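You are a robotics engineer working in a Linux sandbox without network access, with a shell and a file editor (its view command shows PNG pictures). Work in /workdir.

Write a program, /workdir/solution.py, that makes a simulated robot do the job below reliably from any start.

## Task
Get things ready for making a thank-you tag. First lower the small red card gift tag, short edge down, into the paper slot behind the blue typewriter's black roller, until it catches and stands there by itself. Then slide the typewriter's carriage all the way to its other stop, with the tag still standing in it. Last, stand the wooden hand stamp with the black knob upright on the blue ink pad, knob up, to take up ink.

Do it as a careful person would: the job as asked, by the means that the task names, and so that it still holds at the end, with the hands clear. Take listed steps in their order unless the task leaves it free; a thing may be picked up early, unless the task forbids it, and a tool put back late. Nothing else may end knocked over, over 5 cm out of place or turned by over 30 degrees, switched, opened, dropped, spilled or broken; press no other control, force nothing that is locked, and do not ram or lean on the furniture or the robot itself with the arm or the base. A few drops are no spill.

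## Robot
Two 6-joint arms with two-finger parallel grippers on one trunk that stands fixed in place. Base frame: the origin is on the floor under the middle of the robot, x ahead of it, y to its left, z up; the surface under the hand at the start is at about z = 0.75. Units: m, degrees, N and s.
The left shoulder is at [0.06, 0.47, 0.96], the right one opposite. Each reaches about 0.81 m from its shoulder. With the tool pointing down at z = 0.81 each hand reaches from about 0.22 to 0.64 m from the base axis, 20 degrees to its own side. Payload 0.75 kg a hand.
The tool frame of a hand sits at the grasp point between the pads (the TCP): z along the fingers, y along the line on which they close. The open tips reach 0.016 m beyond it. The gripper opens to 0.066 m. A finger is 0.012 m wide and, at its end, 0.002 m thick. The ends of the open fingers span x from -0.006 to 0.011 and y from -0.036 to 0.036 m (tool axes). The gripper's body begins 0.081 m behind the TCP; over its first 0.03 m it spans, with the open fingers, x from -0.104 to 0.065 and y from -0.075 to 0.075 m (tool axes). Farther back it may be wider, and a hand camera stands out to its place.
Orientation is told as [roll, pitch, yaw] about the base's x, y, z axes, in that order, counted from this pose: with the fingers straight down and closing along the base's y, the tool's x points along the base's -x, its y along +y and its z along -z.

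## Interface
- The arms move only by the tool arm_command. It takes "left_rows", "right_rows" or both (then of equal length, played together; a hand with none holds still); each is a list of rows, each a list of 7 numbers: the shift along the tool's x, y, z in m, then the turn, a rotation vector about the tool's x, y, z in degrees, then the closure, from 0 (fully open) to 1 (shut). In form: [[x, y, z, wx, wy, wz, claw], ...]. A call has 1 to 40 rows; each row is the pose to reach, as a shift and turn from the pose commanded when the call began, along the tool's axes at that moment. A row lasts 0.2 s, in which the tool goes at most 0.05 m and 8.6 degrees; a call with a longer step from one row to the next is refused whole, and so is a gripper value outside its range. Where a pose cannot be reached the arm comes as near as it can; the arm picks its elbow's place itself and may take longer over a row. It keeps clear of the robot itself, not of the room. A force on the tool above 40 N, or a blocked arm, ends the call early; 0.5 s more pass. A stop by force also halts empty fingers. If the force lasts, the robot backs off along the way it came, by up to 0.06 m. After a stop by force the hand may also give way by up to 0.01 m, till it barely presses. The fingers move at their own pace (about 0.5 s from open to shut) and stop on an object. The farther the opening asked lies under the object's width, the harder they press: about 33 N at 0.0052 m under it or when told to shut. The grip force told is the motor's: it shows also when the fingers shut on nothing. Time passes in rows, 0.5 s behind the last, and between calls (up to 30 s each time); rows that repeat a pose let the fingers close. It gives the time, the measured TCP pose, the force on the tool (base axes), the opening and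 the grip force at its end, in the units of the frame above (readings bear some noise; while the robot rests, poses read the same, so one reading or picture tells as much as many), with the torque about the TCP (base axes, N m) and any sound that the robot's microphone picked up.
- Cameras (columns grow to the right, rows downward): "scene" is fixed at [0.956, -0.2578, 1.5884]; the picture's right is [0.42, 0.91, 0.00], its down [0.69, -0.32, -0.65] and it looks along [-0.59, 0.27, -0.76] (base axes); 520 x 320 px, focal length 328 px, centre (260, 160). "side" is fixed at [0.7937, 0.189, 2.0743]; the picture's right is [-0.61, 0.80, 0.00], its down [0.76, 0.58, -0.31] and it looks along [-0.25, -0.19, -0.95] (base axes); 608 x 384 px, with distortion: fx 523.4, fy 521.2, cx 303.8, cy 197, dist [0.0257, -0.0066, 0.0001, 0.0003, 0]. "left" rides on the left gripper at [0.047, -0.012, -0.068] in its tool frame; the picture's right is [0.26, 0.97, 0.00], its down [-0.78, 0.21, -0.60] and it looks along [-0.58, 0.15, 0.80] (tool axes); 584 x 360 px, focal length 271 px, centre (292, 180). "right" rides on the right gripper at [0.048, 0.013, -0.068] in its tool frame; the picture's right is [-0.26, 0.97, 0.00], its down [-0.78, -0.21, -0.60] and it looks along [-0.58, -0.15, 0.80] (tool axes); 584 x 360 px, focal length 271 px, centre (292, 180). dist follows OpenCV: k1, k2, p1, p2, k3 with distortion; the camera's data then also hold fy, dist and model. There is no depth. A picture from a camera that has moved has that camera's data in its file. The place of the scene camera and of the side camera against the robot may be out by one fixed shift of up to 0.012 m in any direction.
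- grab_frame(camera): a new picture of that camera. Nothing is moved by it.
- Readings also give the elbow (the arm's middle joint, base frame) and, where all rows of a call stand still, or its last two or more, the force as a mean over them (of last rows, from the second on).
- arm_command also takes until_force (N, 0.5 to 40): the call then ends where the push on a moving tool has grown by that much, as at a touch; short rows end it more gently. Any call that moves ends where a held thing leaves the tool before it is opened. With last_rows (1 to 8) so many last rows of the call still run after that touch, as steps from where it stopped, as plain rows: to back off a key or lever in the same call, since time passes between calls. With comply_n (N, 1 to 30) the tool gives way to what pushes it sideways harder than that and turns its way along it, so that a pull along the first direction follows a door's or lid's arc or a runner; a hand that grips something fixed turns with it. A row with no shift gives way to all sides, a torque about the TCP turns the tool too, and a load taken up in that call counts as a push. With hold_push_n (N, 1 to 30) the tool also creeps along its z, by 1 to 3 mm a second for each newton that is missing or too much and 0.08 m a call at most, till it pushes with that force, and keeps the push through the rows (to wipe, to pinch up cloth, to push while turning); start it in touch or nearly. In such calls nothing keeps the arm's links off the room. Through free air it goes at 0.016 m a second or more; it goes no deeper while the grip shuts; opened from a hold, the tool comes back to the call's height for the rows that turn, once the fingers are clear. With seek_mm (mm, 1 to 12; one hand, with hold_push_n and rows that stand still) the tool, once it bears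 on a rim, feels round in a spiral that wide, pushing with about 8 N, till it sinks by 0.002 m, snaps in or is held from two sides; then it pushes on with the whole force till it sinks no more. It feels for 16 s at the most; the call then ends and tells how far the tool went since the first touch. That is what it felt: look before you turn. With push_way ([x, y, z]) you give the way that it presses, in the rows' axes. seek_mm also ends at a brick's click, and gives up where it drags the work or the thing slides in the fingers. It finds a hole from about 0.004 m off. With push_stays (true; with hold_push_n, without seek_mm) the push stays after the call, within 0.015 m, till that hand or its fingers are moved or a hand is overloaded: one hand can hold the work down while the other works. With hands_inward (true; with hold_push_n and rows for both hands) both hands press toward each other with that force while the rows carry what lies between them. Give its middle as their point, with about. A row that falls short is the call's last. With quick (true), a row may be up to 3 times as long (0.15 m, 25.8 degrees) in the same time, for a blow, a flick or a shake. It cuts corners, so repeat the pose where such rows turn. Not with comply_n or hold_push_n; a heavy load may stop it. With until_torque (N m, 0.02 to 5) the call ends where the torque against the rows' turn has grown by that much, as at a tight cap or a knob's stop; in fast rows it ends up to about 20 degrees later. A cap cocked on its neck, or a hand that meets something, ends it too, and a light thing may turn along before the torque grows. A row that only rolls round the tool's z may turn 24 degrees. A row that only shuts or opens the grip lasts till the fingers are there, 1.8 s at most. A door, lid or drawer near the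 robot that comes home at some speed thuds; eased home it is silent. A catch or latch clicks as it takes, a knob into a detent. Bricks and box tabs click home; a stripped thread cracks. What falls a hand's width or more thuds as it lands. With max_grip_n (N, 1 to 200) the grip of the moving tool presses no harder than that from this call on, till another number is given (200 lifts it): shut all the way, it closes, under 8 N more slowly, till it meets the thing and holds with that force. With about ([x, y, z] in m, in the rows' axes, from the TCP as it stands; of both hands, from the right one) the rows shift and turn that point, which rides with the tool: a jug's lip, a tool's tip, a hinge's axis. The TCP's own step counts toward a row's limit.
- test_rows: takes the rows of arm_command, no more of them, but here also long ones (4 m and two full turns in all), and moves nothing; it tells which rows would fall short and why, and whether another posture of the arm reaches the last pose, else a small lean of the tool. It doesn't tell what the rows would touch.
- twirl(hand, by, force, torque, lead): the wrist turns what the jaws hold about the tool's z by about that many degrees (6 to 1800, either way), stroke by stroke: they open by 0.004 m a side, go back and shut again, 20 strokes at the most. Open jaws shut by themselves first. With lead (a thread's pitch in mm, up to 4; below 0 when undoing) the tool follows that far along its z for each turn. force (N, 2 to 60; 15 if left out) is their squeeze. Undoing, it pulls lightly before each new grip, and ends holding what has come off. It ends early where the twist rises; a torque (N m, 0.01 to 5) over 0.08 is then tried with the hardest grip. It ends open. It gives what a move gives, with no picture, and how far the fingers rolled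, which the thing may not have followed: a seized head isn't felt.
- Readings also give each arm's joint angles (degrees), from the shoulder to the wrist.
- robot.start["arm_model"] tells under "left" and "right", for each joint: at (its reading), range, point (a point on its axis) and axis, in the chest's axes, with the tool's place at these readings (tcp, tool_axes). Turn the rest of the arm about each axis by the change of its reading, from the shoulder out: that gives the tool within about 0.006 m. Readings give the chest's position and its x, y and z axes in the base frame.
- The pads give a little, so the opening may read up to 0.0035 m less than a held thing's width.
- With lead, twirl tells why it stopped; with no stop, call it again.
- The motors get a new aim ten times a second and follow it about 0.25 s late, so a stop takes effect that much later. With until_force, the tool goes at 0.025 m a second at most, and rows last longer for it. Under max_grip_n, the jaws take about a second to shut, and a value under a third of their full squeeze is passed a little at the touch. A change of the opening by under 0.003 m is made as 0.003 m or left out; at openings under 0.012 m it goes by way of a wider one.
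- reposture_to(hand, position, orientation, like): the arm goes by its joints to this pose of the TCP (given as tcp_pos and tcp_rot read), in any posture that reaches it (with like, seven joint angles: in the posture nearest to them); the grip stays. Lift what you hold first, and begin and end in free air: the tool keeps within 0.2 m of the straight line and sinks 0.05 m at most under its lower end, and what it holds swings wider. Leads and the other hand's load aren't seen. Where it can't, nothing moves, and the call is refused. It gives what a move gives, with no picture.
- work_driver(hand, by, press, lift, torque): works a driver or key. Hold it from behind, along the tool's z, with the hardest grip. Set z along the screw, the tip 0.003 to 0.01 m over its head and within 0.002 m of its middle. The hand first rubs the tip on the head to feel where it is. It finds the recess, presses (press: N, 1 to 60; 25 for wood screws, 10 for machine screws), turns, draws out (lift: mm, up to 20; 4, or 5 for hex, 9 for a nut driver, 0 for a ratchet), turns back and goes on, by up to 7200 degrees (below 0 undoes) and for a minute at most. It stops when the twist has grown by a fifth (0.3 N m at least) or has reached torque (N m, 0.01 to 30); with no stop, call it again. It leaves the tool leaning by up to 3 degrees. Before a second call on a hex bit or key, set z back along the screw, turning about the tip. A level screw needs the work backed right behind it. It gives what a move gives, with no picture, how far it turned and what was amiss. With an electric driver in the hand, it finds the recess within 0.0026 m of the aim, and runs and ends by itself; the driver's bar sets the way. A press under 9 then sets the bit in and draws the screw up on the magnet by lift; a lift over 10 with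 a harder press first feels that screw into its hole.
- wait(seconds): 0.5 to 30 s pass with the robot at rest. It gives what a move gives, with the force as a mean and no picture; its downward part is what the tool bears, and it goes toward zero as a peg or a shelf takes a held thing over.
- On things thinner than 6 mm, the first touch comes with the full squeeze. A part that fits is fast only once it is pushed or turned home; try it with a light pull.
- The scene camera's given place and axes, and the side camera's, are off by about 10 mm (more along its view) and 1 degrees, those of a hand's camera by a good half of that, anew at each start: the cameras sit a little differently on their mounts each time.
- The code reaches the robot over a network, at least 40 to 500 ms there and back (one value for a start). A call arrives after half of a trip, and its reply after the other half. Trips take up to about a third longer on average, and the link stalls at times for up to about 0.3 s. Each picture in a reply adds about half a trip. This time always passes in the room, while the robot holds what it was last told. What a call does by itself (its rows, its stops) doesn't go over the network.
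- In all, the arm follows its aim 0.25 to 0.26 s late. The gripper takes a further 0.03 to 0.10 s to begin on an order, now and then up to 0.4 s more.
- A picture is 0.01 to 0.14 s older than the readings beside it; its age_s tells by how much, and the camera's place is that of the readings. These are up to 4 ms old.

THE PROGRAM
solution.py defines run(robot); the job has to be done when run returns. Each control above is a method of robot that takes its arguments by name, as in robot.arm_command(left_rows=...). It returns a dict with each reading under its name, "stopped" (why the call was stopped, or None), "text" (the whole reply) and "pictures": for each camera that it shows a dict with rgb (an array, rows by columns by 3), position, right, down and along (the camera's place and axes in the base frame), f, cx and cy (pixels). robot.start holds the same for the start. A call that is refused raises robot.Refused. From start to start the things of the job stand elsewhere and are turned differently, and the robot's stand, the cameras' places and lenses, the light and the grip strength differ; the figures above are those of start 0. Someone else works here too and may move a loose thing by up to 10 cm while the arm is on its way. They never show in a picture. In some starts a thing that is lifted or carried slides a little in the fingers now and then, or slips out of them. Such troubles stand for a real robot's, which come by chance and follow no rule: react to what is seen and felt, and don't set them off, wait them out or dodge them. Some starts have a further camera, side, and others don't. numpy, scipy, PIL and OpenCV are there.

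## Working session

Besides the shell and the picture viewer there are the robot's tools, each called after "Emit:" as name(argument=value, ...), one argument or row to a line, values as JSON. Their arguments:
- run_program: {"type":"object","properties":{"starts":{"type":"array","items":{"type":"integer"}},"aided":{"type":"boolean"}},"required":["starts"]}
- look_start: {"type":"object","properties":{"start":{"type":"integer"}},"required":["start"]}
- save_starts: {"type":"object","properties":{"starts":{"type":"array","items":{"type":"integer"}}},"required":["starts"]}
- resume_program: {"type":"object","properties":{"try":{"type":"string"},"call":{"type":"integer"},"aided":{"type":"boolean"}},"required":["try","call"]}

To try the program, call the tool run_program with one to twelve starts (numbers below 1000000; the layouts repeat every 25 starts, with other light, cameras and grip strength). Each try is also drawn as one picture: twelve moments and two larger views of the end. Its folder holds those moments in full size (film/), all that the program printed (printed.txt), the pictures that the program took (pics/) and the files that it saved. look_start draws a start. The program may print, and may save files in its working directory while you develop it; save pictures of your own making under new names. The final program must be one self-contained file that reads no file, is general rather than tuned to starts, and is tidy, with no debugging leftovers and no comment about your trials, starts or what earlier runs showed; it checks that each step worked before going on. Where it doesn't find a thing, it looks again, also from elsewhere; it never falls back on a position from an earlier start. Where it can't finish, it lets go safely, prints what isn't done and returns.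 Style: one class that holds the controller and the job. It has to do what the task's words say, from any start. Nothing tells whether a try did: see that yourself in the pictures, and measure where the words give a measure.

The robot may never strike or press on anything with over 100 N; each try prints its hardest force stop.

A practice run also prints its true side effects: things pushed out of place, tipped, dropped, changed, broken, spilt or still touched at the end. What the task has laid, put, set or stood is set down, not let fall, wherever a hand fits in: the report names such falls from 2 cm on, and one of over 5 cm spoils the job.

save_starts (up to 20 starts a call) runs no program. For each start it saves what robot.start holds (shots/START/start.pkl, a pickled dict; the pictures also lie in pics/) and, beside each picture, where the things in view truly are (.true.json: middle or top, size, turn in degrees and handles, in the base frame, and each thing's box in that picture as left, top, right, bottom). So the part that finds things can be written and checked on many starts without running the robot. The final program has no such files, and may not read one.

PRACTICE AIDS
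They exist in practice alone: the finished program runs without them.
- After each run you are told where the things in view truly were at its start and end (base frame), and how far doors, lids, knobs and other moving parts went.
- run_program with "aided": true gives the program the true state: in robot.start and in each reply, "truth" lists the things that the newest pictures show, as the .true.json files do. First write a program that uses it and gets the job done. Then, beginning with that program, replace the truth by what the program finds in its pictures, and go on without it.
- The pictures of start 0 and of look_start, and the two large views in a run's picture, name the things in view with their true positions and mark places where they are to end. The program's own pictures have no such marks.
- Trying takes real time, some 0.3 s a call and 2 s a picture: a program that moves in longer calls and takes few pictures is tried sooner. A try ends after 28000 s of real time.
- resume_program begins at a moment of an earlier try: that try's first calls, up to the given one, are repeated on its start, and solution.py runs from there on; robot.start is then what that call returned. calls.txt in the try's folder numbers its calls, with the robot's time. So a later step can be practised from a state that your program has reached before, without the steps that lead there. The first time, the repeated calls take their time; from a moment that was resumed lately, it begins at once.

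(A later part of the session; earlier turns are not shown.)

View /workdir/runs/018_start1/film.png

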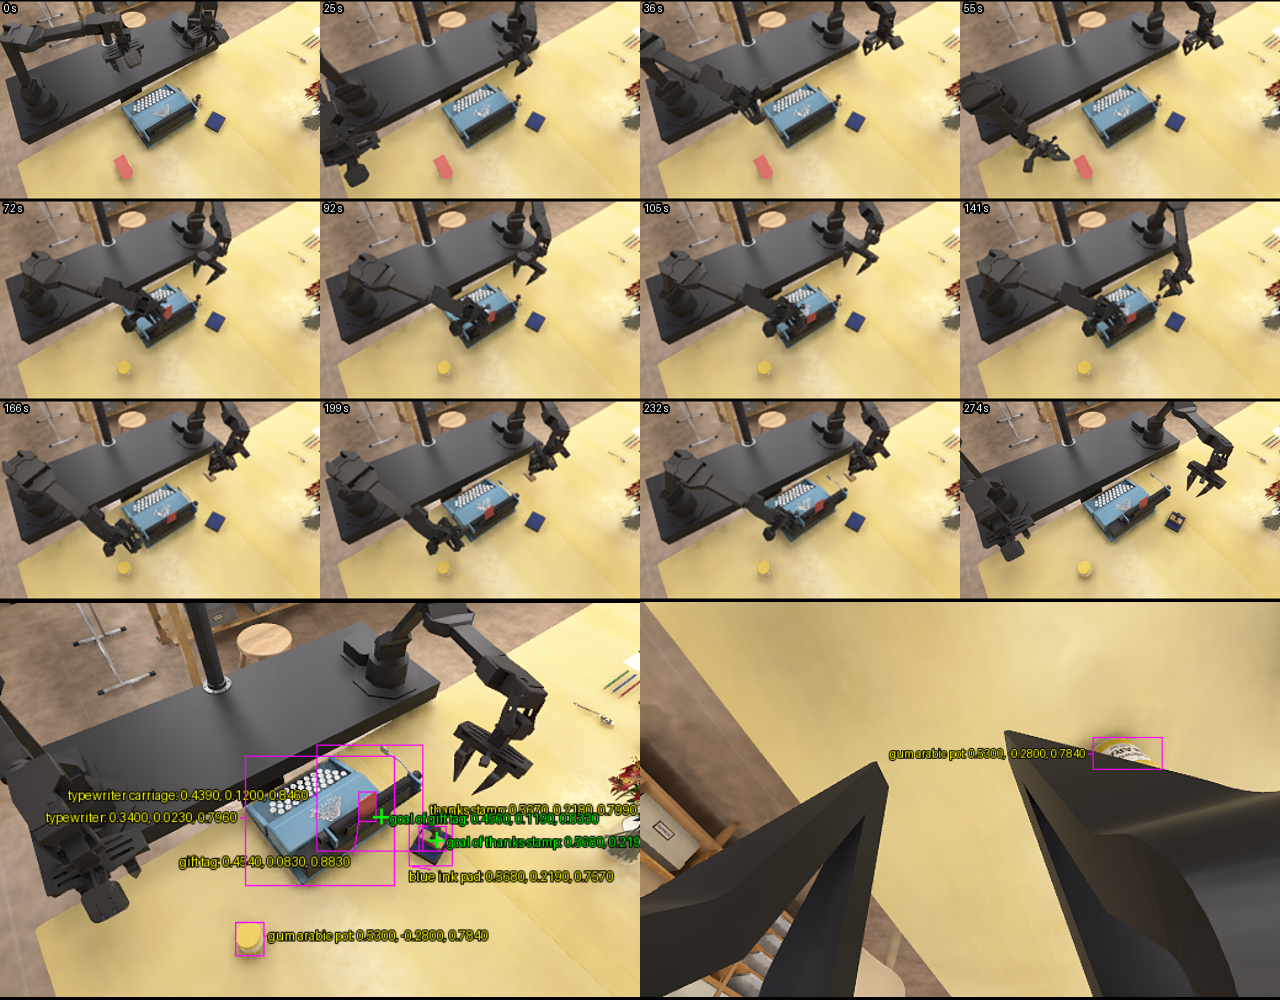

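```bash
cd /workdir; wc src/*.py; cat build.sh; cat src/p0_head.py src/p1_vis.py
```

```text
   118    611   6464 src/ctl.py
    52    407   2496 src/p0_head.py
   214   1341  10648 src/p1_vis.py
   196   1152   9407 src/p2_models.py
   332   2041  18011 src/p3_core.py
   398   2244  20371 src/p4_job.py
  1192   7185  60933 src/sol.py
  2502  14981 128330 total
#!/bin/bash
cd /workdir; cat src/p0_head.py src/p1_vis.py src/p2_models.py src/p3_core.py src/p4_job.py > src/sol.py
"""Stands a gift tag in a typewriter, slides the carriage across and stands a stamp on its ink pad.

The things are found by fitting their shapes to the cameras' pictures. The same fits tell how far the hands
truly lie from their readings, so each grasp and each setting down is aimed by what a hand's camera just saw.
"""
from copy import copy
from functools import lru_cache
from types import SimpleNamespace

import cv2
import numpy as np
from scipy.ndimage import distance_transform_edt, map_coordinates
from scipy.spatial import ConvexHull
from scipy.spatial.transform import Rotation

TABLE, DARK, BLUE, WHITE, RED, NAVY, WOOD, OTHER = range(8)
EDGE_NOISE = 0.8  # pixels

HANDS = ("left", "right")
TOOL_DOWN = np.diag([-1.0, 1.0, -1.0])
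FULL_OPENING = 0.066
JOINTS = [0, 1, 3, 4, 5, 6]  # the readings that belong to real joints
JOINT_DOUBT = (1.5, 1, 1.2, 3, 2.5, 3)  # degrees by which they may be off
FINGER_MIDDLE = (0.003, 0, 0)
JOINT_PLAY = ((-0.2, 0.1, -0.25, -0.3, -0.3, -0.15), (0.2, 2.1, 1.0, 0.1, 0.3, 0.2))  # degrees: rising, falling
PLAY_RANGE = np.array([0.2, 1.0, 0.8, 0.6, 0.5, 0.3])
JOINT_GIVE = np.array([1.3, 0.22, 0.25, 1.0, 1.5, 5.5])  # degrees for each N m
JOINT_ROOM = np.array([(10, 10, 38, 12, 6, 12), (-10, -10, -12, -12, -6, -12)])  # degrees kept from the limits

TABLE_TOP = 0.75
POT_HEIGHT = 0.0687
SLOT_FLOOR, SLOT_LIP, SLOT_MOUTH = 0.083, 0.123, -0.001
SAFE_HEIGHT = 1.0  # the tool clears everything on the table here
TRAVEL = 0.09
ROLLER_END = (-0.022, -0.155, 0.104)
TAG_HALF = 0.05
KNOB_HEIGHT = 0.055
KNOB_OPENING = 0.044
PAD_HEIGHT = 0.015
PAD_SPOTS = [(x, y) for x in (0, 0.013, -0.013) for y in (0, 0.013, -0.013)]
TURNS = np.radians(np.arange(0, 360, 15))
KNOB_TILTS = (0, 20, -20, 35, -35, -43, -50)  # degrees; below 0 the hand's camera is on the upper side
TAG_SLIDES, STAMP_SLIDES = (6, 0.6, 6, 1.2, 1.2, 10), (6, 1.5, 6, 6, 12, 12)  # mm and degrees, in the fingers
LOOKOUTS = {"left": [(0.35, 0.25), (0.55, 0.25), (0.35, 0.42), (0.55, 0.42), (0.25, 0.15), (0.62, 0.12)],
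            "right": [(0.52, -0.33), (0.42, -0.12), (0.4, -0.4), (0.6, -0.2), (0.55, -0.48)]}

# For each thing: its patches as (colour, height, radius), where they lie along its x, and after how many
# degrees it looks the same again.
CLUES = {"typewriter": ([(BLUE, 0.07, 0.1)], -0.11, 360),
         "tag": ([(RED, 0.0, 0.03)], 0.0, 360),
         "stamp": ([(WOOD, 0.015, 0.025), (DARK, 0.055, 0.014)], 0.0, 180),
         "pad": ([(NAVY, 0.015, 0.04)], 0.0, 180)}


# ---------------------------------------------------------------- geometry

def unit(v):
    v = np.asarray(v, float)
    return v / np.linalg.norm(v, axis=-1, keepdims=True)


def pose(position=(0, 0, 0), turn=(0, 0, 0)):
    """A 4 x 4 pose from a position and a rotation vector (radians) or matrix."""
    turn = np.asarray(turn, float)
    result = np.eye(4)
    result[:3, :3] = turn if turn.ndim == 2 else cv2.Rodrigues(turn)[0]
    result[:3, 3] = position
    return result


def inverse(frame):
    return pose(-frame[:3, :3].T @ frame[:3, 3], frame[:3, :3].T)


def apply(frame, points):
    return np.asarray(points, float) @ frame[:3, :3].T + frame[:3, 3]


def box(x, y, z, bevel=0.0):
    """The corners of a box over three ranges, with its edges bevelled."""
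    low, high = np.sort([x, y, z], axis=1).T
    signs = np.array([[a, b, c] for a in (-1, 1) for b in (-1, 1) for c in (-1, 1)])
    inner = (low + high) / 2 + signs * ((high - low) / 2 - bevel)
    return np.vstack([inner + signs * bevel * axis for axis in np.eye(3)]) if bevel else inner


def turned(axis, centre, profile, sides=16):
    """Points of a round body about a frame axis, from (place along it, radius) pairs."""
    angles = np.arange(sides) * 2 * np.pi / sides
    return np.vstack([np.insert(np.c_[np.cos(angles), np.sin(angles)] * radius + centre, axis, along, axis=1)
                      for along, radius in profile])


def shape(parts):
    """A model made of convex parts, each given as (points, colour)."""
    edges, normals, planes, starts, edge_part, faces = [], [], [], [], [], []
    for number, (corners, _) in enumerate(parts):
        hull = ConvexHull(corners)
        for face, (triangle, beside) in enumerate(zip(hull.simplices, hull.neighbors)):
            for k, other in enumerate(beside):
                pair = hull.equations[[face, other], :3]
                if other > face and pair[0] @ pair[1] < 0.9999:
                    a, b = corners[np.delete(triangle, k)]
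                    cuts = np.linspace(a, b, int(np.linalg.norm(b - a) / 0.015) + 2)
                    for piece in zip(cuts, cuts[1:]):
                        edges.append(piece)
                        normals.append(pair)
                        edge_part.append(number)
        starts.append(sum(map(len, planes)))
        planes.append(np.unique(hull.equations.round(6), axis=0))
        faces.extend(corners[hull.simplices])
    return SimpleNamespace(edges=np.array(edges), normals=np.array(normals), edge_part=np.array(edge_part),
                           planes=np.vstack(planes), starts=np.array(starts), faces=faces,
                           colours=np.array([colour for _, colour in parts]))


def cast(model, origin, rays):
    """How far along each ray the model is hit, and the colour there."""
    slope = (rays @ model.planes[:, :3].T).astype(np.float32)
    slope[slope == 0] = 1e-12
    reach = -(model.planes[:, :3] @ origin + model.planes[:, 3]).astype(np.float32) / slope
    enter = np.maximum.reduceat(np.where(slope < 0, reach, -np.inf), model.starts, axis=1)
    leave = np.minimum.reduceat(np.where(slope > 0, reach, np.inf), model.starts, axis=1)
    depth = np.where((enter < leave) & (leave > 0), enter, np.inf)
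    return depth.min(axis=1), model.colours[depth.argmin(axis=1)]


def skin(model, spacing):
    """Points all over a model's surface."""
    points = []
    for face in model.faces:
        count = int(np.linalg.norm(face - np.roll(face, 1, axis=0), axis=1).max() / spacing) + 1
        i, j = np.triu_indices(count + 1)
        points.append(np.c_[i, j - i, count - j] @ face / count)
    points = np.vstack(points)
    return points[np.unique((points / spacing).round(), axis=0, return_index=True)[1]]


def distance_to(points, cell=0.003):
    """A function that tells how near some other points come to these, up to about 0.04 m."""
    low = points.min(axis=0) - 14 * cell
    cells = np.rint((points - low) / cell).astype(int)
    free = np.ones(cells.max(axis=0) + 15, bool)
    free[tuple(cells.T)] = False
    field = distance_transform_edt(free, cell)
    return lambda others: map_coordinates(field, (others - low).T / cell, order=0, mode="nearest").min()


# ---------------------------------------------------------------- pictures

def ramp(value, low, high):
    return np.clip((value - low) / (high - low), 0, 1)


def colour_maps(rgb):
    """For each colour of the models, how well each pixel fits it (0 to 1)."""
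    r, g, b = cv2.GaussianBlur(rgb.astype(np.float32), (0, 0), 0.7).transpose(2, 0, 1)
    top = np.maximum(np.maximum(r, g), b)
    scale = top + 25
    light = np.clip(np.percentile(top, 85), 130, 255)
    maps = np.zeros((8,) + top.shape, np.float32)
    maps[RED] = ramp((r - g - 0.9 * np.abs(g - b)) / scale, 0.10, 0.22) * ramp(top, 50, 90)
    maps[NAVY] = ramp((b - g - 1.2 * np.abs(g - r)) / scale, 0.04, 0.16)
    maps[BLUE] = ramp((np.minimum(g, b + 10) - r) / scale, 0.05, 0.15) * (1 - maps[NAVY])
    warm = ramp((r - b) / scale, 0.08, 0.2) * ramp(top / light, 0.25, 0.4) * (1 - maps[RED])
    redness = np.log((r + 5) / (g + 5)) - 0.4 * np.log((g + 5) / (b + 5))
    plain = (warm > 0.8) & (r < 250)
    maps[WOOD] = warm * ramp(redness - (np.median(redness[plain]) if plain.any() else 0), 0.015, 0.14)
    maps[WHITE] = ramp(np.minimum(np.minimum(r, g), b) / light, 0.6, 0.8) * (1 - maps[BLUE]) * (1 - warm)
    maps[TABLE] = np.maximum(warm - maps[WOOD], ramp(np.minimum(r, g), 235, 250) * ramp(g - b, 2, 10))
    maps[DARK] = (1 - ramp(top / light, 0.3, 0.55)) * (1 - maps[[BLUE, NAVY, RED, WOOD, TABLE]].max(axis=0))
    return maps


def make_view(picture):
    """A picture without lens distortion, with its colour maps and its camera's stated pose."""
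    rgb, f, centre = np.asarray(picture["rgb"]), picture["f"], (picture["cx"] - 0.5, picture["cy"] - 0.5)
    if picture.get("dist") is not None:
        lens = np.array([[f, 0, centre[0]], [0, picture.get("fy", f), centre[1]], [0, 0, 1]])
        plain = np.array([[f, 0, centre[0]], [0, f, centre[1]], [0, 0, 1]])
        rgb = cv2.undistort(rgb, lens, np.asarray(picture["dist"], float), None, plain)
    axes = Rotation.from_matrix(np.column_stack([picture[k] for k in ("right", "down", "along")])).as_matrix()
    return SimpleNamespace(rgb=rgb.astype(np.float32), maps=colour_maps(rgb), f=f, centre=np.array(centre),
                           size=np.array(rgb.shape[1::-1]), stated=pose(picture["position"], axes))


def project(view, points):
    """Pixels of points given in the camera's frame."""
    return points[..., :2] / np.maximum(points[..., 2:], 1e-3) * view.f + view.centre


def rays_at(view, pixels):
    return np.c_[(pixels - view.centre) / view.f, np.ones(len(pixels))]


def in_picture(view, pixels, margin=2):
    return ((pixels > margin) & (pixels < view.size - 1 - margin)).all(axis=-1)


def see(view, scene, pixels):
    """Depth and colour at these pixels of a scene: a list of (model, pose in the camera's frame)."""
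    rays = rays_at(view, pixels)
    depth, colour = np.full(len(rays), np.inf), np.full(len(rays), TABLE)
    for model, frame in scene:
        hit, tint = cast(model, inverse(frame)[:3, 3], rays @ frame[:3, :3])
        colour = np.where(hit < depth, tint, colour)
        depth = np.minimum(hit, depth)
    return depth, colour


def outline(view, model, frame, scene, count):
    """Up to so many points on those borders of a model that show as a change of colour."""
    eye = inverse(frame)[:3, 3]
    ends = model.edges
    facing = np.einsum("efk,ek->ef", model.normals, eye - ends[:, 0]) > 0
    seen = apply(frame, ends)
    pixels = project(view, seen)
    chosen = np.flatnonzero((facing[:, 0] != facing[:, 1]) & (seen[..., 2] > 0.01).all(axis=1)
                            & in_picture(view, pixels).any(axis=1))
    length = np.linalg.norm(pixels[chosen, 0] - pixels[chosen, 1], axis=1)
    total = np.cumsum(length)
    spacing = max(1.5, length.sum() / (2 * count))
    marks = np.arange(spacing / 2, length.sum(), spacing)
    index = np.searchsorted(total, marks)
    edge, share = chosen[index], ((total[index] - marks) / length[index])[:, None]
    points = ends[edge, 0] * share + ends[edge, 1] * (1 - share)
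    seen = apply(frame, points)
    pixels = project(view, seen)
    along = project(view, apply(frame, points + 1e-4 * unit(ends[edge, 1] - ends[edge, 0]))) - pixels
    out = unit(along[:, ::-1] * [1, -1] + 1e-12)
    outward = project(view, apply(frame, points + 1e-4 * model.normals[edge].sum(axis=1))) - pixels
    out *= np.where((out * outward).sum(axis=1) < 0, -1, 1)[:, None]
    keep = np.flatnonzero(in_picture(view, pixels, 4) & (seen[:, 2] > 0.02))
    inside = model.colours[model.edge_part[edge]]
    probes = pixels[keep] + np.array([-0.3, -2, 0.8, 2.5])[:, None, None] * out[keep]
    depth, colour = (a.reshape(4, -1) for a in see(view, scene, probes.reshape(-1, 2)))
    good = ((colour[:2] == inside[keep]).all(axis=0) & (colour[2] == colour[3]) & (colour[2] != inside[keep])
            & (colour != OTHER).all(axis=0) & (depth[2] > seen[keep, 2] - 0.004))
    keep = keep[good]
    return SimpleNamespace(points=points[keep], pixels=pixels[keep], out=out[keep], inside=inside[keep],
                           outside=colour[2][good])


def contrast(view, line, pixels):
    """How much more the pixels (any number for each outline point) look like its inside than its outside."""
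    x, y = np.moveaxis(np.clip(np.rint(pixels), 0, view.size - 1).astype(int), -1, 0)
    return view.maps[line.inside, y, x] - view.maps[line.outside, y, x]


def find_edges(view, line, reach):
    """For each outline point: how far outward the picture's border lies (pixels), and how clear it is."""
    steps = np.arange(-reach - 3, reach + 4)
    pixels = line.pixels + steps[:, None, None] * line.out
    profile = contrast(view, line, pixels)
    count = 2 * reach + 1
    drop = sum(profile[3 - k:3 - k + count] - profile[3 + k:3 + k + count] for k in (1, 2, 3)) / 6
    drop *= in_picture(view, pixels[3:-3])
    best = (drop - 0.15 * np.abs(steps[3:-3, None]) / reach).argmax(axis=0)
    clear = drop[best, np.arange(len(best))]
    near = np.arange(-2.5, 2.6, 0.5)
    pixels = line.pixels + (best - reach + near[:, None])[..., None] * line.out
    tint = np.stack([map_coordinates(view.rgb[..., c], [pixels[..., 1], pixels[..., 0]], order=1, mode="nearest")
                     for c in range(3)], axis=-1)
    slope = np.maximum((np.diff(tint, axis=0) * (tint[-1] - tint[0])).sum(axis=-1), 0) ** 2 + 1e-6
    return best - reach + (slope * (near[:-1, None] + 0.25)).sum(axis=0) / slope.sum(axis=0), clear
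```

```bash
cd /workdir; cat src/p2_models.py
```

```text
def best_shift(view, line, pixels, radius):
    """The shift of an outline's pixels at which it fits the picture best, and how well it fits there."""
    step = max(1.0, radius / 14)
    steps = np.arange(-radius, radius + step / 2, step)
    shifts = np.stack(np.meshgrid(steps, steps), axis=-1).reshape(-1, 1, 2)
    probe = (1 + 0.8 * step) * line.out
    moved = pixels + shifts
    fits = (contrast(view, line, moved - probe) - contrast(view, line, moved + probe)) * in_picture(view, moved)
    scores = fits.mean(axis=1) / 2 - 0.03 * np.linalg.norm(shifts[:, 0], axis=1) / radius
    return shifts[scores.argmax(), 0], scores.max()


def patches(view, eye, clues, count=3):
    """Places over the table where patches of colour show; a clue is (colour, height, radius)."""
    x, y = np.meshgrid(np.arange(0.1, 0.9, 0.004), np.arange(-0.75, 0.75, 0.004))
    strength = np.ones(x.shape)
    for colour, height, radius in clues:
        points = apply(inverse(eye), np.stack([x, y, np.full(x.shape, TABLE_TOP + height)], axis=-1))
        plan = cv2.remap(view.maps[colour], project(view, points).astype(np.float32), None, cv2.INTER_LINEAR)
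        near, wide = (cv2.GaussianBlur(plan, (0, 0), size * radius / 0.004) for size in (0.6, 1.5))
        strength *= np.maximum(near - wide, 0) ** (1 / len(clues))
    peaks = (strength == cv2.dilate(strength, np.ones((15, 15)))) & (strength > 0.04)
    return np.c_[x[peaks], y[peaks]][np.argsort(-strength[peaks])[:count]]


# ---------------------------------------------------------------- the things' shapes (mm)

def model_of(parts):
    return shape([(np.asarray(points, float) / 1000, colour) for points, colour in parts])


def typewriter_model():
    """Origin on the table under the slot's middle; the keys lie toward -x."""
    parts = [(box((-256.3, 13.3), (-147.8, 147.8), (0, 18), 2), BLUE),
             (np.vstack([box((-153.9, -41.6), (-144.6, 144.6), (5, 69.8), 3),
                         box((-122.9, -41.6), (-144.6, 144.6), (5, 86.8), 3)]), BLUE),
             (box((-43.6, 12), (-129.3, 129.3), (5, 70.3)), DARK),
             ([[-52, 14, 93], [-52, -14, 93], [-100, 45, 93], [-100, -45, 93], [-112, 0, 93], [-80, 0, 90]], OTHER),
             (box((-253, -234), (-72, 72), (18, 38)), OTHER)]
    for side in (1, -1):
        cheek = (side * 133.5, side * 148)
        parts.append((np.vstack([box((-254.6, -153.9), cheek, (5, 30.8), 2),
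                                 box((-158.9, -153.9), cheek, (5, 64.8), 2)]), BLUE))
    for row, keys in enumerate((10, 10, 9, 7)):
        for key in range(keys):
            centre, top = (-158 - 21 * row, 112.3 - 11.2 * row - 22.5 * key), 71 - 9 * row
            parts.append((turned(2, centre, [(top - 0.5, 7.6), (top, 7.6)], 12), WHITE))
    return model_of(parts)


def carriage_model():
    """In the typewriter's frame: rail, roller, paper slot, return lever, end plates and roller knobs."""
    parts = [(box((-37.5, 11.7), (-144.6, 144.6), (76.6, 82.2)), DARK),
             (turned(1, (-22, 99.9), [(-124.8, 13), (-122.3, 15.2), (122.3, 15.2), (124.8, 13)], 24), DARK),
             ([[x, y, z] for y in (-100, 100) for x, z in ((-8.9, 107.3), (5.6, 123.6), (5, 83), (-5, 83))], DARK),
             ([[x, y, z] for y in (126, 134) for x, z in ((-108, 120), (-108, 128), (-15, 120), (-15, 112))], OTHER),
             (box((-140, -107), (127, 133), (112, 134)), OTHER)]
    knob = ((141, 10.8), (143, 12.8), (160, 12.8), (162, 10.8))
    for side in (1, -1):
        parts.append((box((-36.6, 10.9), (side * 131.6, side * 139.5), (82.2, 114.8), 1), BLUE))
        parts.append((turned(1, (-22, 99.9), [(side * y, radius) for y, radius in knob]), DARK))
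    return model_of(parts)


def tag_model():
    """Origin in the middle; the end with the cut corners lies toward +x."""
    return model_of([([[x, side * y, z] for side in (1, -1) for z in (-0.6, 0.6)
                       for x, y in ((-50, 25), (35, 25), (50, 12))], RED)])


def stamp_model():
    return model_of([(box((-28, 28), (-13, 13), (0, 3.5)), OTHER),
                     (box((-30, 30), (-14.8, 14.8), (3.5, 18), 1.5), WOOD),
                     (turned(2, (0, 0), [(18, 6.8), (40.5, 5.5)], 20), DARK),
                     (turned(2, (0, 0), [(40.5, 5.5), (55, 13.9), (68, 9.1)], 20), DARK)])


def pad_model():
    return model_of([(box((-50, 50), (-37.5, 37.5), (0, 13.5), 3), DARK),
                     (box((-44.8, 44.8), (-32.2, 32.2), (13, 15)), NAVY)])


@lru_cache
def gripper_model(width, colour=OTHER):
    """In the tool's frame: both fingers with their roots, and the body."""
    finger = np.array([[side * x, y, z] for side in (1, -1)
                       for x, y, z in ((5.3, 0.5, 16), (5.3, 1.7, 16), (21.4, 4.6, -40), (18, 23, -40))])
    root = np.vstack([turned(1, (15, -52.4), [(4.4, 11.1), (24.3, 11.1)], 12), box((-30, 20), (6, 24.3), (-80, -45)),
                      [[-21.4, 5.6, -40], [-18, 23, -40]]])
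    parts = [((points + [0, 500 * width, 0]) * [1, side, 1], tint)
             for side in (1, -1) for points, tint in ((finger, colour), (root, OTHER))]
    return model_of(parts + [(box((-104, 65), (-75, 75), (-111, -81)), OTHER),
                             (box((20, 75), (-38, 38), (-100, -78)), OTHER),
                             (box((-45, 60), (-45, 45), (-220, -111)), OTHER)])


@lru_cache
def hand_skin():
    """Points on the open gripper and round its camera, in the tool's frame."""
    camera = model_of([(box((32, 62), (-27, 27), (-83, -55), 6), OTHER)])
    return np.vstack([skin(model, 0.008) for model in (gripper_model(KNOB_OPENING), camera)])


@lru_cache
def stamp_skin():
    return skin(stamp_model(), 0.008)


@lru_cache
def room_by_typewriter(travel):
    """Like distance_to, in the typewriter's frame, with the carriage so far along and the tag standing in it."""
    tag = apply(pose((0, 0, SLOT_FLOOR + TAG_HALF), (0, np.pi / 2, 0)), skin(tag_model(), 0.003))
    carried = np.vstack([skin(carriage_model(), 0.003), tag]) + (0, travel, 0)
    return distance_to(np.vstack([skin(typewriter_model(), 0.003), carried]))


@lru_cache
def overhang_costs():
    """For each turn of the stamp on the pad and each spot: the cost of coming near the rim of the felt."""
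    sides = np.abs([np.cos(TURNS), np.sin(TURNS)]).T @ [[0.028, 0.013], [0.013, 0.028]]
    margin = ((0.045, 0.032) - sides[:, None] - np.abs(PAD_SPOTS)).min(axis=2)
    return np.where(margin > 0, 1500 * np.maximum(0.01 - margin, 0), np.inf) + 600 * np.linalg.norm(PAD_SPOTS, axis=1)


# ---------------------------------------------------------------- arms

def turn_of(frame):
    return Rotation.from_matrix(frame[:3, :3]).as_rotvec()


def upright(x, y, height, yaw):
    return pose([x, y, TABLE_TOP + height], [0, 0, yaw])


def heading(azimuth, tilt):
    """The direction that leans from straight down by tilt toward azimuth (degrees)."""
    azimuth, tilt = np.radians([azimuth, tilt])
    return np.array([np.cos(azimuth) * np.sin(tilt), np.sin(azimuth) * np.sin(tilt), -np.cos(tilt)])


def aiming(position, along, closing):
    """A tool pose from the direction of its fingers and the line on which they close."""
    z = unit(along)
    x = unit(np.cross(closing, z))
    return pose(position, np.column_stack([x, np.cross(z, x), z]))


def between(a, b, share):
    return pose(share * (b[:3, 3] - a[:3, 3])) @ a @ pose(turn=share * turn_of(inverse(a) @ b))


def gap(a, b):
    """Distance (m) and angle (degrees) between two poses."""
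    return np.linalg.norm(a[:3, 3] - b[:3, 3]), np.degrees(np.linalg.norm(turn_of(inverse(a) @ b)))


def swing_cost(angles, others):
    return 0.04 * np.abs(angles - others).sum(axis=-1)


def frame_from(position, axes):
    return pose(position, Rotation.from_matrix(np.transpose(axes)).as_matrix())


def make_arm(model, chest):
    return SimpleNamespace(at=np.array(model["at"])[JOINTS], limits=np.array(model["range"])[JOINTS].T,
                           points=apply(chest, model["point"])[JOINTS],
                           axes=unit(np.array(model["axis"])[JOINTS]) @ chest[:3, :3].T,
                           tool=chest @ frame_from(model["tcp"], model["tool_axes"]),
                           play=np.array(JOINT_PLAY), claw=0.0)


def forward(arm, angles):
    """The tool's pose at these joint angles, and a point on each joint's axis with its direction."""
    frame, points, axes = np.eye(4), [], []
    for point, axis, angle in zip(arm.points, arm.axes, np.radians(angles - arm.at)):
        points.append(apply(frame, point))
        axes.append(frame[:3, :3] @ axis)
        turn = cv2.Rodrigues(axis * angle)[0]
        frame = frame @ pose(point - turn @ point, turn)
    return frame @ arm.tool, np.array(points), np.array(axes)


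def solve(arm, goal, angles):
    """Joint angles near the given ones that come closest to a tool pose, and whether they reach it."""
    for _ in range(40):
        tool, points, axes = forward(arm, angles)
        miss = np.r_[goal[:3, 3] - tool[:3, 3], 0.2 * turn_of(goal @ inverse(tool))]
        if np.linalg.norm(miss) < 2e-5:
            break
        slopes = np.vstack([np.cross(axes, tool[:3, 3] - points).T, 0.2 * axes.T])
        step = np.degrees(np.linalg.solve(slopes.T @ slopes + 1e-5 * np.eye(6), slopes.T @ miss))
        angles = np.clip(angles + step * min(1, 25 / np.abs(step).max()), *arm.limits)
    return angles, np.linalg.norm(miss) < 1e-3
```

```bash
cd /workdir; cat src/p3_core.py
```

```text
class Trouble(Exception):
    """A step of the job cannot be finished."""


class TagJob:
    """Moves the arms, keeps track of where everything is, and does the job."""

    def __init__(self, robot):
        self.robot = robot
        start = robot.start
        chest = frame_from(start["chest position"], start["chest axes"])
        self.arms = {hand: make_arm(start["arm_model"][hand], chest) for hand in HANDS}
        self.fixed_cameras = [camera for camera in start["pictures"] if camera not in HANDS]
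        models = {"typewriter": typewriter_model(), "carriage": carriage_model(), "tag": tag_model(),
                  "stamp": stamp_model(), "pad": pad_model()}
        names = [*HANDS, *(hand + " arm" for hand in HANDS), *(camera + " eye" for camera in start["pictures"]), *models]
        self.bodies = {name: SimpleNamespace(model=models.get(name), parent=None, anchor=None,
                                             slot=slice(6 * k, 6 * k + 6)) for k, name in enumerate(names)}
        self.error = np.zeros(6 * len(names))
        self.spread = np.zeros((len(self.error),) * 2)
        self.dice = np.random.default_rng(0)
        self.note(start)
        for hand, arm in self.arms.items():
            arm.aim, arm.seen_at = arm.angles, arm.angles
            self.place(hand + " arm", None, JOINT_DOUBT)
            self.place(hand, pose(FINGER_MIDDLE), (1, 1, 2, 0.4, 0.6, 0.3), hand + " arm")
        for camera, picture in start["pictures"].items():
            stated = make_view(picture).stated
            if camera in HANDS:
                self.place(camera + " eye", inverse(self.arms[camera].read) @ stated, (5, 4, 6, 0.6, 0.6, 0.6), camera)
            else:
                self.place(camera + " eye", stated, (12, 12, 12, 1, 1, 1))

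    # ------------------------------------------------------------ moving

    def note(self, reply):
        """Takes in the readings of a reply."""
        self.reply = reply
        for hand, arm in self.arms.items():
            turn = Rotation.from_euler("xyz", reply[hand + "_tcp_rot"], degrees=True).as_matrix() @ TOOL_DOWN
            arm.read = pose(reply[hand + "_tcp_pos"], turn)
            arm.angles = solve(arm, arm.read, np.array(reply[hand + "_joint angles"])[JOINTS])[0]
            arm.width, arm.force = reply[hand + "_width"], np.array(reply[hand + "_wrist_force"])

    def reach(self, hand, goal, near):
        """The joint readings, near the given ones, at which the hand truly is at a pose, and whether it gets there."""
        offsets = self.error[self.bodies[hand + " arm"].slot]
        angles, reached = solve(self.arms[hand], goal @ inverse(self.on_parent(hand, self.error)), near + offsets)
        return angles - offsets, reached

    def posture(self, hand, goal, near=None):
        """Joint angles for a pose with room to spare at every joint, close to the given ones; None if there are none."""
        arm = self.arms[hand]
        near = arm.angles if near is None else near
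        angles, reached = self.reach(hand, goal, np.r_[np.clip(near[:3], (-40, 0, 60), (60, 40, 130)), near[3:]])
        if not reached:
            angles, reached = self.reach(hand, goal, np.array([15.0, 20, 100, 0, 60, 0]))
        found = []
        for flip in (0, 1) if reached else ():
            option = angles * [1, 1, 1, 1, 1 - 2 * flip, 1] + [0, 0, 0, 180 * flip, 0, 180 * flip]
            option[[3, 5]] = (option[[3, 5]] + 180) % 360 - 180
            option, fine = self.reach(hand, goal, option)
            if fine and np.allclose(option, np.clip(option, *(arm.limits + JOINT_ROOM))):
                found.append(option)
        return min(found, key=lambda option: np.abs(option - near).sum() + abs(option[3]), default=None)

    def swing(self, hand, goal, angles=None):
        """Goes to a pose in free air by the joints, in shorter hops where the arm refuses a long one."""
        arm = self.arms[hand]
        angles = self.posture(hand, goal) if angles is None else angles
        if angles is None:
            raise Trouble(f"the {hand} hand cannot reach {goal[:3, 3].round(2)}")
        hops = [angles]
        while hops:
            tool = forward(arm, hops[-1])[0]
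            turn = Rotation.from_matrix(tool[:3, :3] @ TOOL_DOWN).as_euler("xyz", degrees=True)
            try:
                self.note(self.robot.reposture_to(hand=hand, position=tool[:3, 3].tolist(), orientation=turn.tolist(),
                                                  like=np.insert(hops[-1], 2, 0).tolist()))
            except self.robot.Refused as refusal:
                if np.abs(hops[-1] - arm.angles).max() < 12:
                    raise Trouble(f"the {hand} arm refused to move: {refusal}")
                hops.append(0.55 * arm.angles + 0.45 * hops[-1])
                continue
            arm.aim = hops.pop()
            if self.reply["stopped"]:
                arm.aim = arm.angles
                raise Trouble(f"the {hand} hand was stopped: {self.reply['stopped']}")

    def send(self, hand, aims, **options):
        """Commands these joint angles one after the other, as rows; tells whether they all ran."""
        arm = self.arms[hand]
        steps = []
        for last, aim in zip([arm.aim, *aims], aims):
            far, turn = gap(forward(arm, last)[0], forward(arm, aim)[0])
            steps.extend(np.linspace(last, aim, int(max(far / 0.04, turn / 7)) + 2)[1:])
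        for first in range(0, len(steps), 40):
            origin = inverse(forward(arm, arm.aim)[0])
            frames = [origin @ forward(arm, aim)[0] for aim in steps[first:first + 40]]
            rows = [np.r_[frame[:3, 3], np.degrees(turn_of(frame)), arm.claw].tolist() for frame in frames]
            self.note(self.robot.arm_command(**{hand + "_rows": rows}, **options))
            if self.reply["stopped"] or "out of reach" in self.reply["text"]:
                arm.aim = arm.angles
                return False
            arm.aim = steps[first + len(rows) - 1]
        return True

    def glide(self, hand, goal, pace=0.03, free=True):
        """Goes straight to a pose, leading each joint by the play that its friction causes; like send."""
        arm = self.arms[hand]
        origin = self.where(hand)
        far, turn = gap(origin, goal)
        angles = turned_at = arm.angles
        lag, way, aims = arm.angles - arm.aim, np.zeros(6), []
        for share in np.linspace(0, 1, int(max(far, turn / 220) / pace) + 2)[1:]:
            angles, reached = self.reach(hand, between(origin, goal, share), angles)
            if not reached:
                raise Trouble(f"the {hand} hand cannot reach {goal[:3, 3].round(2)}")
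            moves = np.abs(angles - turned_at) > 0.08
            way = np.where(moves, np.sign(angles - turned_at), way)
            turned_at = np.where(moves, angles, turned_at)
            lag = np.where(moves, np.where(way > 0, *arm.play), lag)
            aims.append(angles - lag)
        done = self.send(hand, aims)
        if done and free:
            learned = arm.play + 0.6 * np.array([way > 0, way < 0]) * (arm.angles - arm.aim - arm.play)
            arm.play = JOINT_PLAY + np.clip(learned - JOINT_PLAY, -PLAY_RANGE, PLAY_RANGE)
        return done

    def move(self, hand, goal, within=0.01, pace=0.03):
        """Goes straight to a pose in free air and corrects until it is within that distance."""
        for _ in range(5):
            if not self.glide(hand, goal, pace):
                raise Trouble(f"the {hand} hand was stopped: {self.reply['stopped']}")
            far, turn = gap(self.where(hand), goal)
            if far + 0.001 * turn < within:
                return

    def haul(self, hand, goal, force):
        """Draws what the hand holds to a pose, leading each joint by its play and by what the force (N) takes."""
        arm = self.arms[hand]
        angles = self.reach(hand, goal, arm.angles)[0]
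        tool, points, axes = forward(arm, angles)
        way = solve(arm, pose(0.005 * unit(force)) @ tool, angles)[0] - angles
        aim = angles - np.where(way > 0, *arm.play) + JOINT_GIVE * (np.cross(axes, tool[:3, 3] - points) @ force)
        rows = int(gap(forward(arm, arm.aim)[0], forward(arm, aim)[0])[0] / 0.008) + 2
        self.send(hand, list(np.linspace(arm.aim, aim, rows + 1)[1:]))

    def relax(self, hand):
        """Takes the strain out of an arm that holds on to something."""
        arm = self.arms[hand]
        self.send(hand, list(np.linspace(arm.aim, arm.angles - arm.play.mean(axis=0), 4)[1:]))

    def grip(self, hand, width, **options):
        arm = self.arms[hand]
        arm.claw = float(np.clip(1 - width / FULL_OPENING, 0, 1))
        self.send(hand, [arm.aim] * 4, **options)

    # ------------------------------------------------------------ knowing where things are
    # Each body has a pose in its parent's frame, and one Kalman filter holds the errors of all these poses
    # (mm and degrees). An arm's errors are the offsets of its six joint readings.

    def on_parent(self, name, error):
        body = self.bodies[name]
        error = error[body.slot]
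        if name.endswith(" arm"):
            arm = self.arms[name.split()[0]]
            return forward(arm, arm.angles + error)[0]
        return pose(error[:3] / 1000) @ body.anchor @ pose(turn=np.radians(error[3:]))

    def where(self, name):
        """The pose of a body in the base frame."""
        parent, own = self.bodies[name].parent, self.on_parent(name, self.error)
        return self.where(parent) @ own if parent else own

    def place(self, name, anchor, doubt, parent=None):
        """Sets a body's pose anew; doubt is in mm along the parent's axes and degrees about its own."""
        body = self.bodies[name]
        body.anchor, body.parent = anchor, parent
        self.error[body.slot] = self.spread[body.slot] = self.spread[:, body.slot] = 0
        self.loosen(name, doubt)

    def loosen(self, name, doubt):
        slot = self.bodies[name].slot
        self.spread[slot, slot] += np.diag(np.square(doubt))

    def known(self, name):
        return self.bodies[name].anchor is not None

    def beliefs(self):
        return self.error.copy(), self.spread.copy(), {name: copy(body) for name, body in self.bodies.items()}

    def believe(self, beliefs):
        self.error, self.spread = beliefs[0].copy(), beliefs[1].copy()
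        self.bodies = {name: copy(body) for name, body in beliefs[2].items()}

    def picture(self, camera):
        """A new view; the hands' errors have drifted with their postures since the last one."""
        for hand, arm in self.arms.items():
            drift = np.sqrt(min(np.linalg.norm(arm.angles - arm.seen_at) / 100, 1) + 0.03)
            self.loosen(hand, drift * np.array([1.3, 1.3, 1.3, 0.3, 0.3, 0.3]))
            self.bodies[hand].model, arm.seen_at = gripper_model(max(arm.width, 0)), arm.angles
        view = make_view(self.robot.grab_frame(camera=camera)["pictures"][camera])
        view.eye = camera + " eye"
        return view

    def seen_from(self, view, name):
        return inverse(self.where(view.eye)) @ self.where(name)

    def outline_of(self, view, name, points=400):
        """The outline that a body should show, with about so many points at most."""
        scene = [(body.model, self.seen_from(view, other)) for other, body in self.bodies.items()
                 if body.model is not None and self.known(other)]
        return outline(view, self.bodies[name].model, self.seen_from(view, name), scene, points)

    def slopes(self, view, name, points):
        """Pixels of a body's points, and how they change with each error."""
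        eye, placed = inverse(self.where(view.eye)), apply(self.where(name), points)
        pixels = project(view, apply(eye, placed))
        slopes = np.zeros(pixels.shape + self.error.shape)
        for link, sign in ((name, 1), (view.eye, -1)):
            while link:
                body, undone = self.bodies[link], inverse(self.where(link))
                parent = self.where(body.parent) if body.parent else np.eye(4)
                for k in range(body.slot.start, body.slot.stop):
                    nudged = self.on_parent(link, self.error + 0.001 * (np.arange(len(self.error)) == k))
                    moved = project(view, apply(eye @ parent @ nudged @ undone, placed))
                    slopes[..., k] += sign * (moved - pixels) / 0.001
                link = body.parent
        return pixels, slopes

    def correct(self, view, name, points, targets, normals, softness, prior):
        """Moves the errors so that points come to their targets along the normals; gives the spread that is left."""
        for _ in range(2):
            pixels, slopes = self.slopes(view, name, points)
            slopes = np.einsum("nak,na->nk", slopes, normals)
            miss = ((targets - pixels) * normals).sum(axis=1)
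            weights = min(1, 60 / len(miss)) / (1 + (miss / softness) ** 2) / EDGE_NOISE ** 2
            spread = np.linalg.solve(np.eye(len(prior)) + self.spread @ (slopes.T * weights) @ slopes, self.spread)
            self.error = prior + spread @ (slopes.T * weights) @ (miss + slopes @ (self.error - prior))
        return (spread + spread.T) / 2

    def align(self, view, name):
        """Shifts and turns a body's outline onto the picture, as far as it is in doubt."""
        line = self.outline_of(view, name, 150)
        if len(line.points) < 8:
            return
        slopes = self.slopes(view, name, line.points)[1].mean(axis=0)
        radius = np.clip(3 * np.sqrt(np.linalg.eigvalsh(slopes @ self.spread @ slopes.T)[-1]), 4, 60)
        centre, options = line.pixels.mean(axis=0), []
        for roll in np.radians([0, -3, 3, -6, 6] if radius > 12 else [0]):
            pixels = (line.pixels - centre) @ cv2.Rodrigues(np.array([0, 0, roll]))[0][:2, :2] + centre
            shift, score = best_shift(view, line, pixels, radius)
            options.append((score, pixels + shift))
        targets = max(options, key=lambda option: option[0])[1]
        self.correct(view, name, line.points, targets, line.out, 100, self.error)

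    def settle(self, view, name, prior):
        """Draws a body's outline onto the nearest borders. Gives the share of it that shows, and the new spread."""
        share, spread = 0, self.spread
        for reach in (9, 6, 4, 3, 3):
            line = self.outline_of(view, name)
            offsets, clear = find_edges(view, line, reach)
            good = clear > 0.3
            if good.sum() < 10:
                return 0, spread
            share = np.mean(good & (np.abs(offsets) < 1.5))
            targets = line.pixels + offsets[:, None] * line.out
            spread = self.correct(view, name, line.points[good], targets[good], line.out[good], reach / 4, prior)
        return share, spread

    def fit(self, view, name, needed=0.65, tries=8):
        """Fits a body to a view. Gives the share of its outline that shows, or 0 and no change if that is too little."""
        prior = self.error
        best = (0, prior, self.spread)
        for attempt in range(tries):
            self.error = self.dice.multivariate_normal(prior, 2 * self.spread, check_valid="ignore") if attempt else prior
            self.align(view, name)
            share, spread = self.settle(view, name, prior)
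            if share > max(best[0], needed):
                best = (share, self.error, spread)
            if best[0] > 0.88 - 0.02 * attempt:
                break
        share, self.error, self.spread = best
        return share

    def refit(self, view, name, doubt):
        """Fits a body that has hardly shifted or, failing that, has shifted by about the doubt given; like fit."""
        before = self.beliefs()
        best, after = 0, before
        for scale in (0.15, 1):
            self.believe(before)
            self.loosen(name, scale * np.array(doubt))
            share = self.fit(view, name, max(0.65, best + 0.05), 4)
            if share:
                best, after = share, self.beliefs()
            if best > 0.88:
                break
        self.believe(after)
        return best

    def find(self, view, name, height=0.0, needed=0.7):
        """Searches a view for a thing that stands level at this height. Gives its share like fit."""
        clues, middle, period = CLUES[name]
        before, eye, guesses = self.beliefs(), self.where(view.eye), []
        model = self.bodies[name].model
        scene = [(self.bodies[hand].model, self.seen_from(view, hand)) for hand in HANDS]
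        for x, y in patches(view, eye, [(colour, height + z, radius) for colour, z, radius in clues]):
            for yaw in np.radians(np.arange(0, period, 15)):
                frame = upright(x, y, height, yaw) @ pose([-middle, 0, 0])
                seen = inverse(eye) @ frame
                line = outline(view, model, seen, scene + [(model, seen)], 120)
                if len(line.points) >= 12:
                    radius = np.clip(0.7 * clues[0][2] * view.f / seen[2, 3], 4, 50)
                    shift, score = best_shift(view, line, line.pixels, radius)
                    ends = rays_at(view, line.pixels.mean(axis=0) + [[0, 0], shift]) @ eye[:3, :3].T
                    slide = np.diff(ends * (TABLE_TOP + height + clues[0][1] - eye[2, 3]) / ends[:, 2:], axis=0)[0]
                    guesses.append((score, pose(slide) @ frame))
        best, after = 0, before
        for _, frame in sorted(guesses, key=lambda guess: -guess[0])[:4]:
            self.believe(before)
            self.place(name, frame, (10, 10, 2, 0.3, 0.3, 8))
            prior, spread = self.error, self.spread
            share = self.fit(view, name, needed, 2)
            if share > best:
                self.spread = spread
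                self.loosen(name, (300, 300, 0, 0, 0, 90))  # the guess itself is no evidence
                self.spread = self.settle(view, name, prior)[1]
                best, after = share, self.beliefs()
        self.believe(after)
        return best
```

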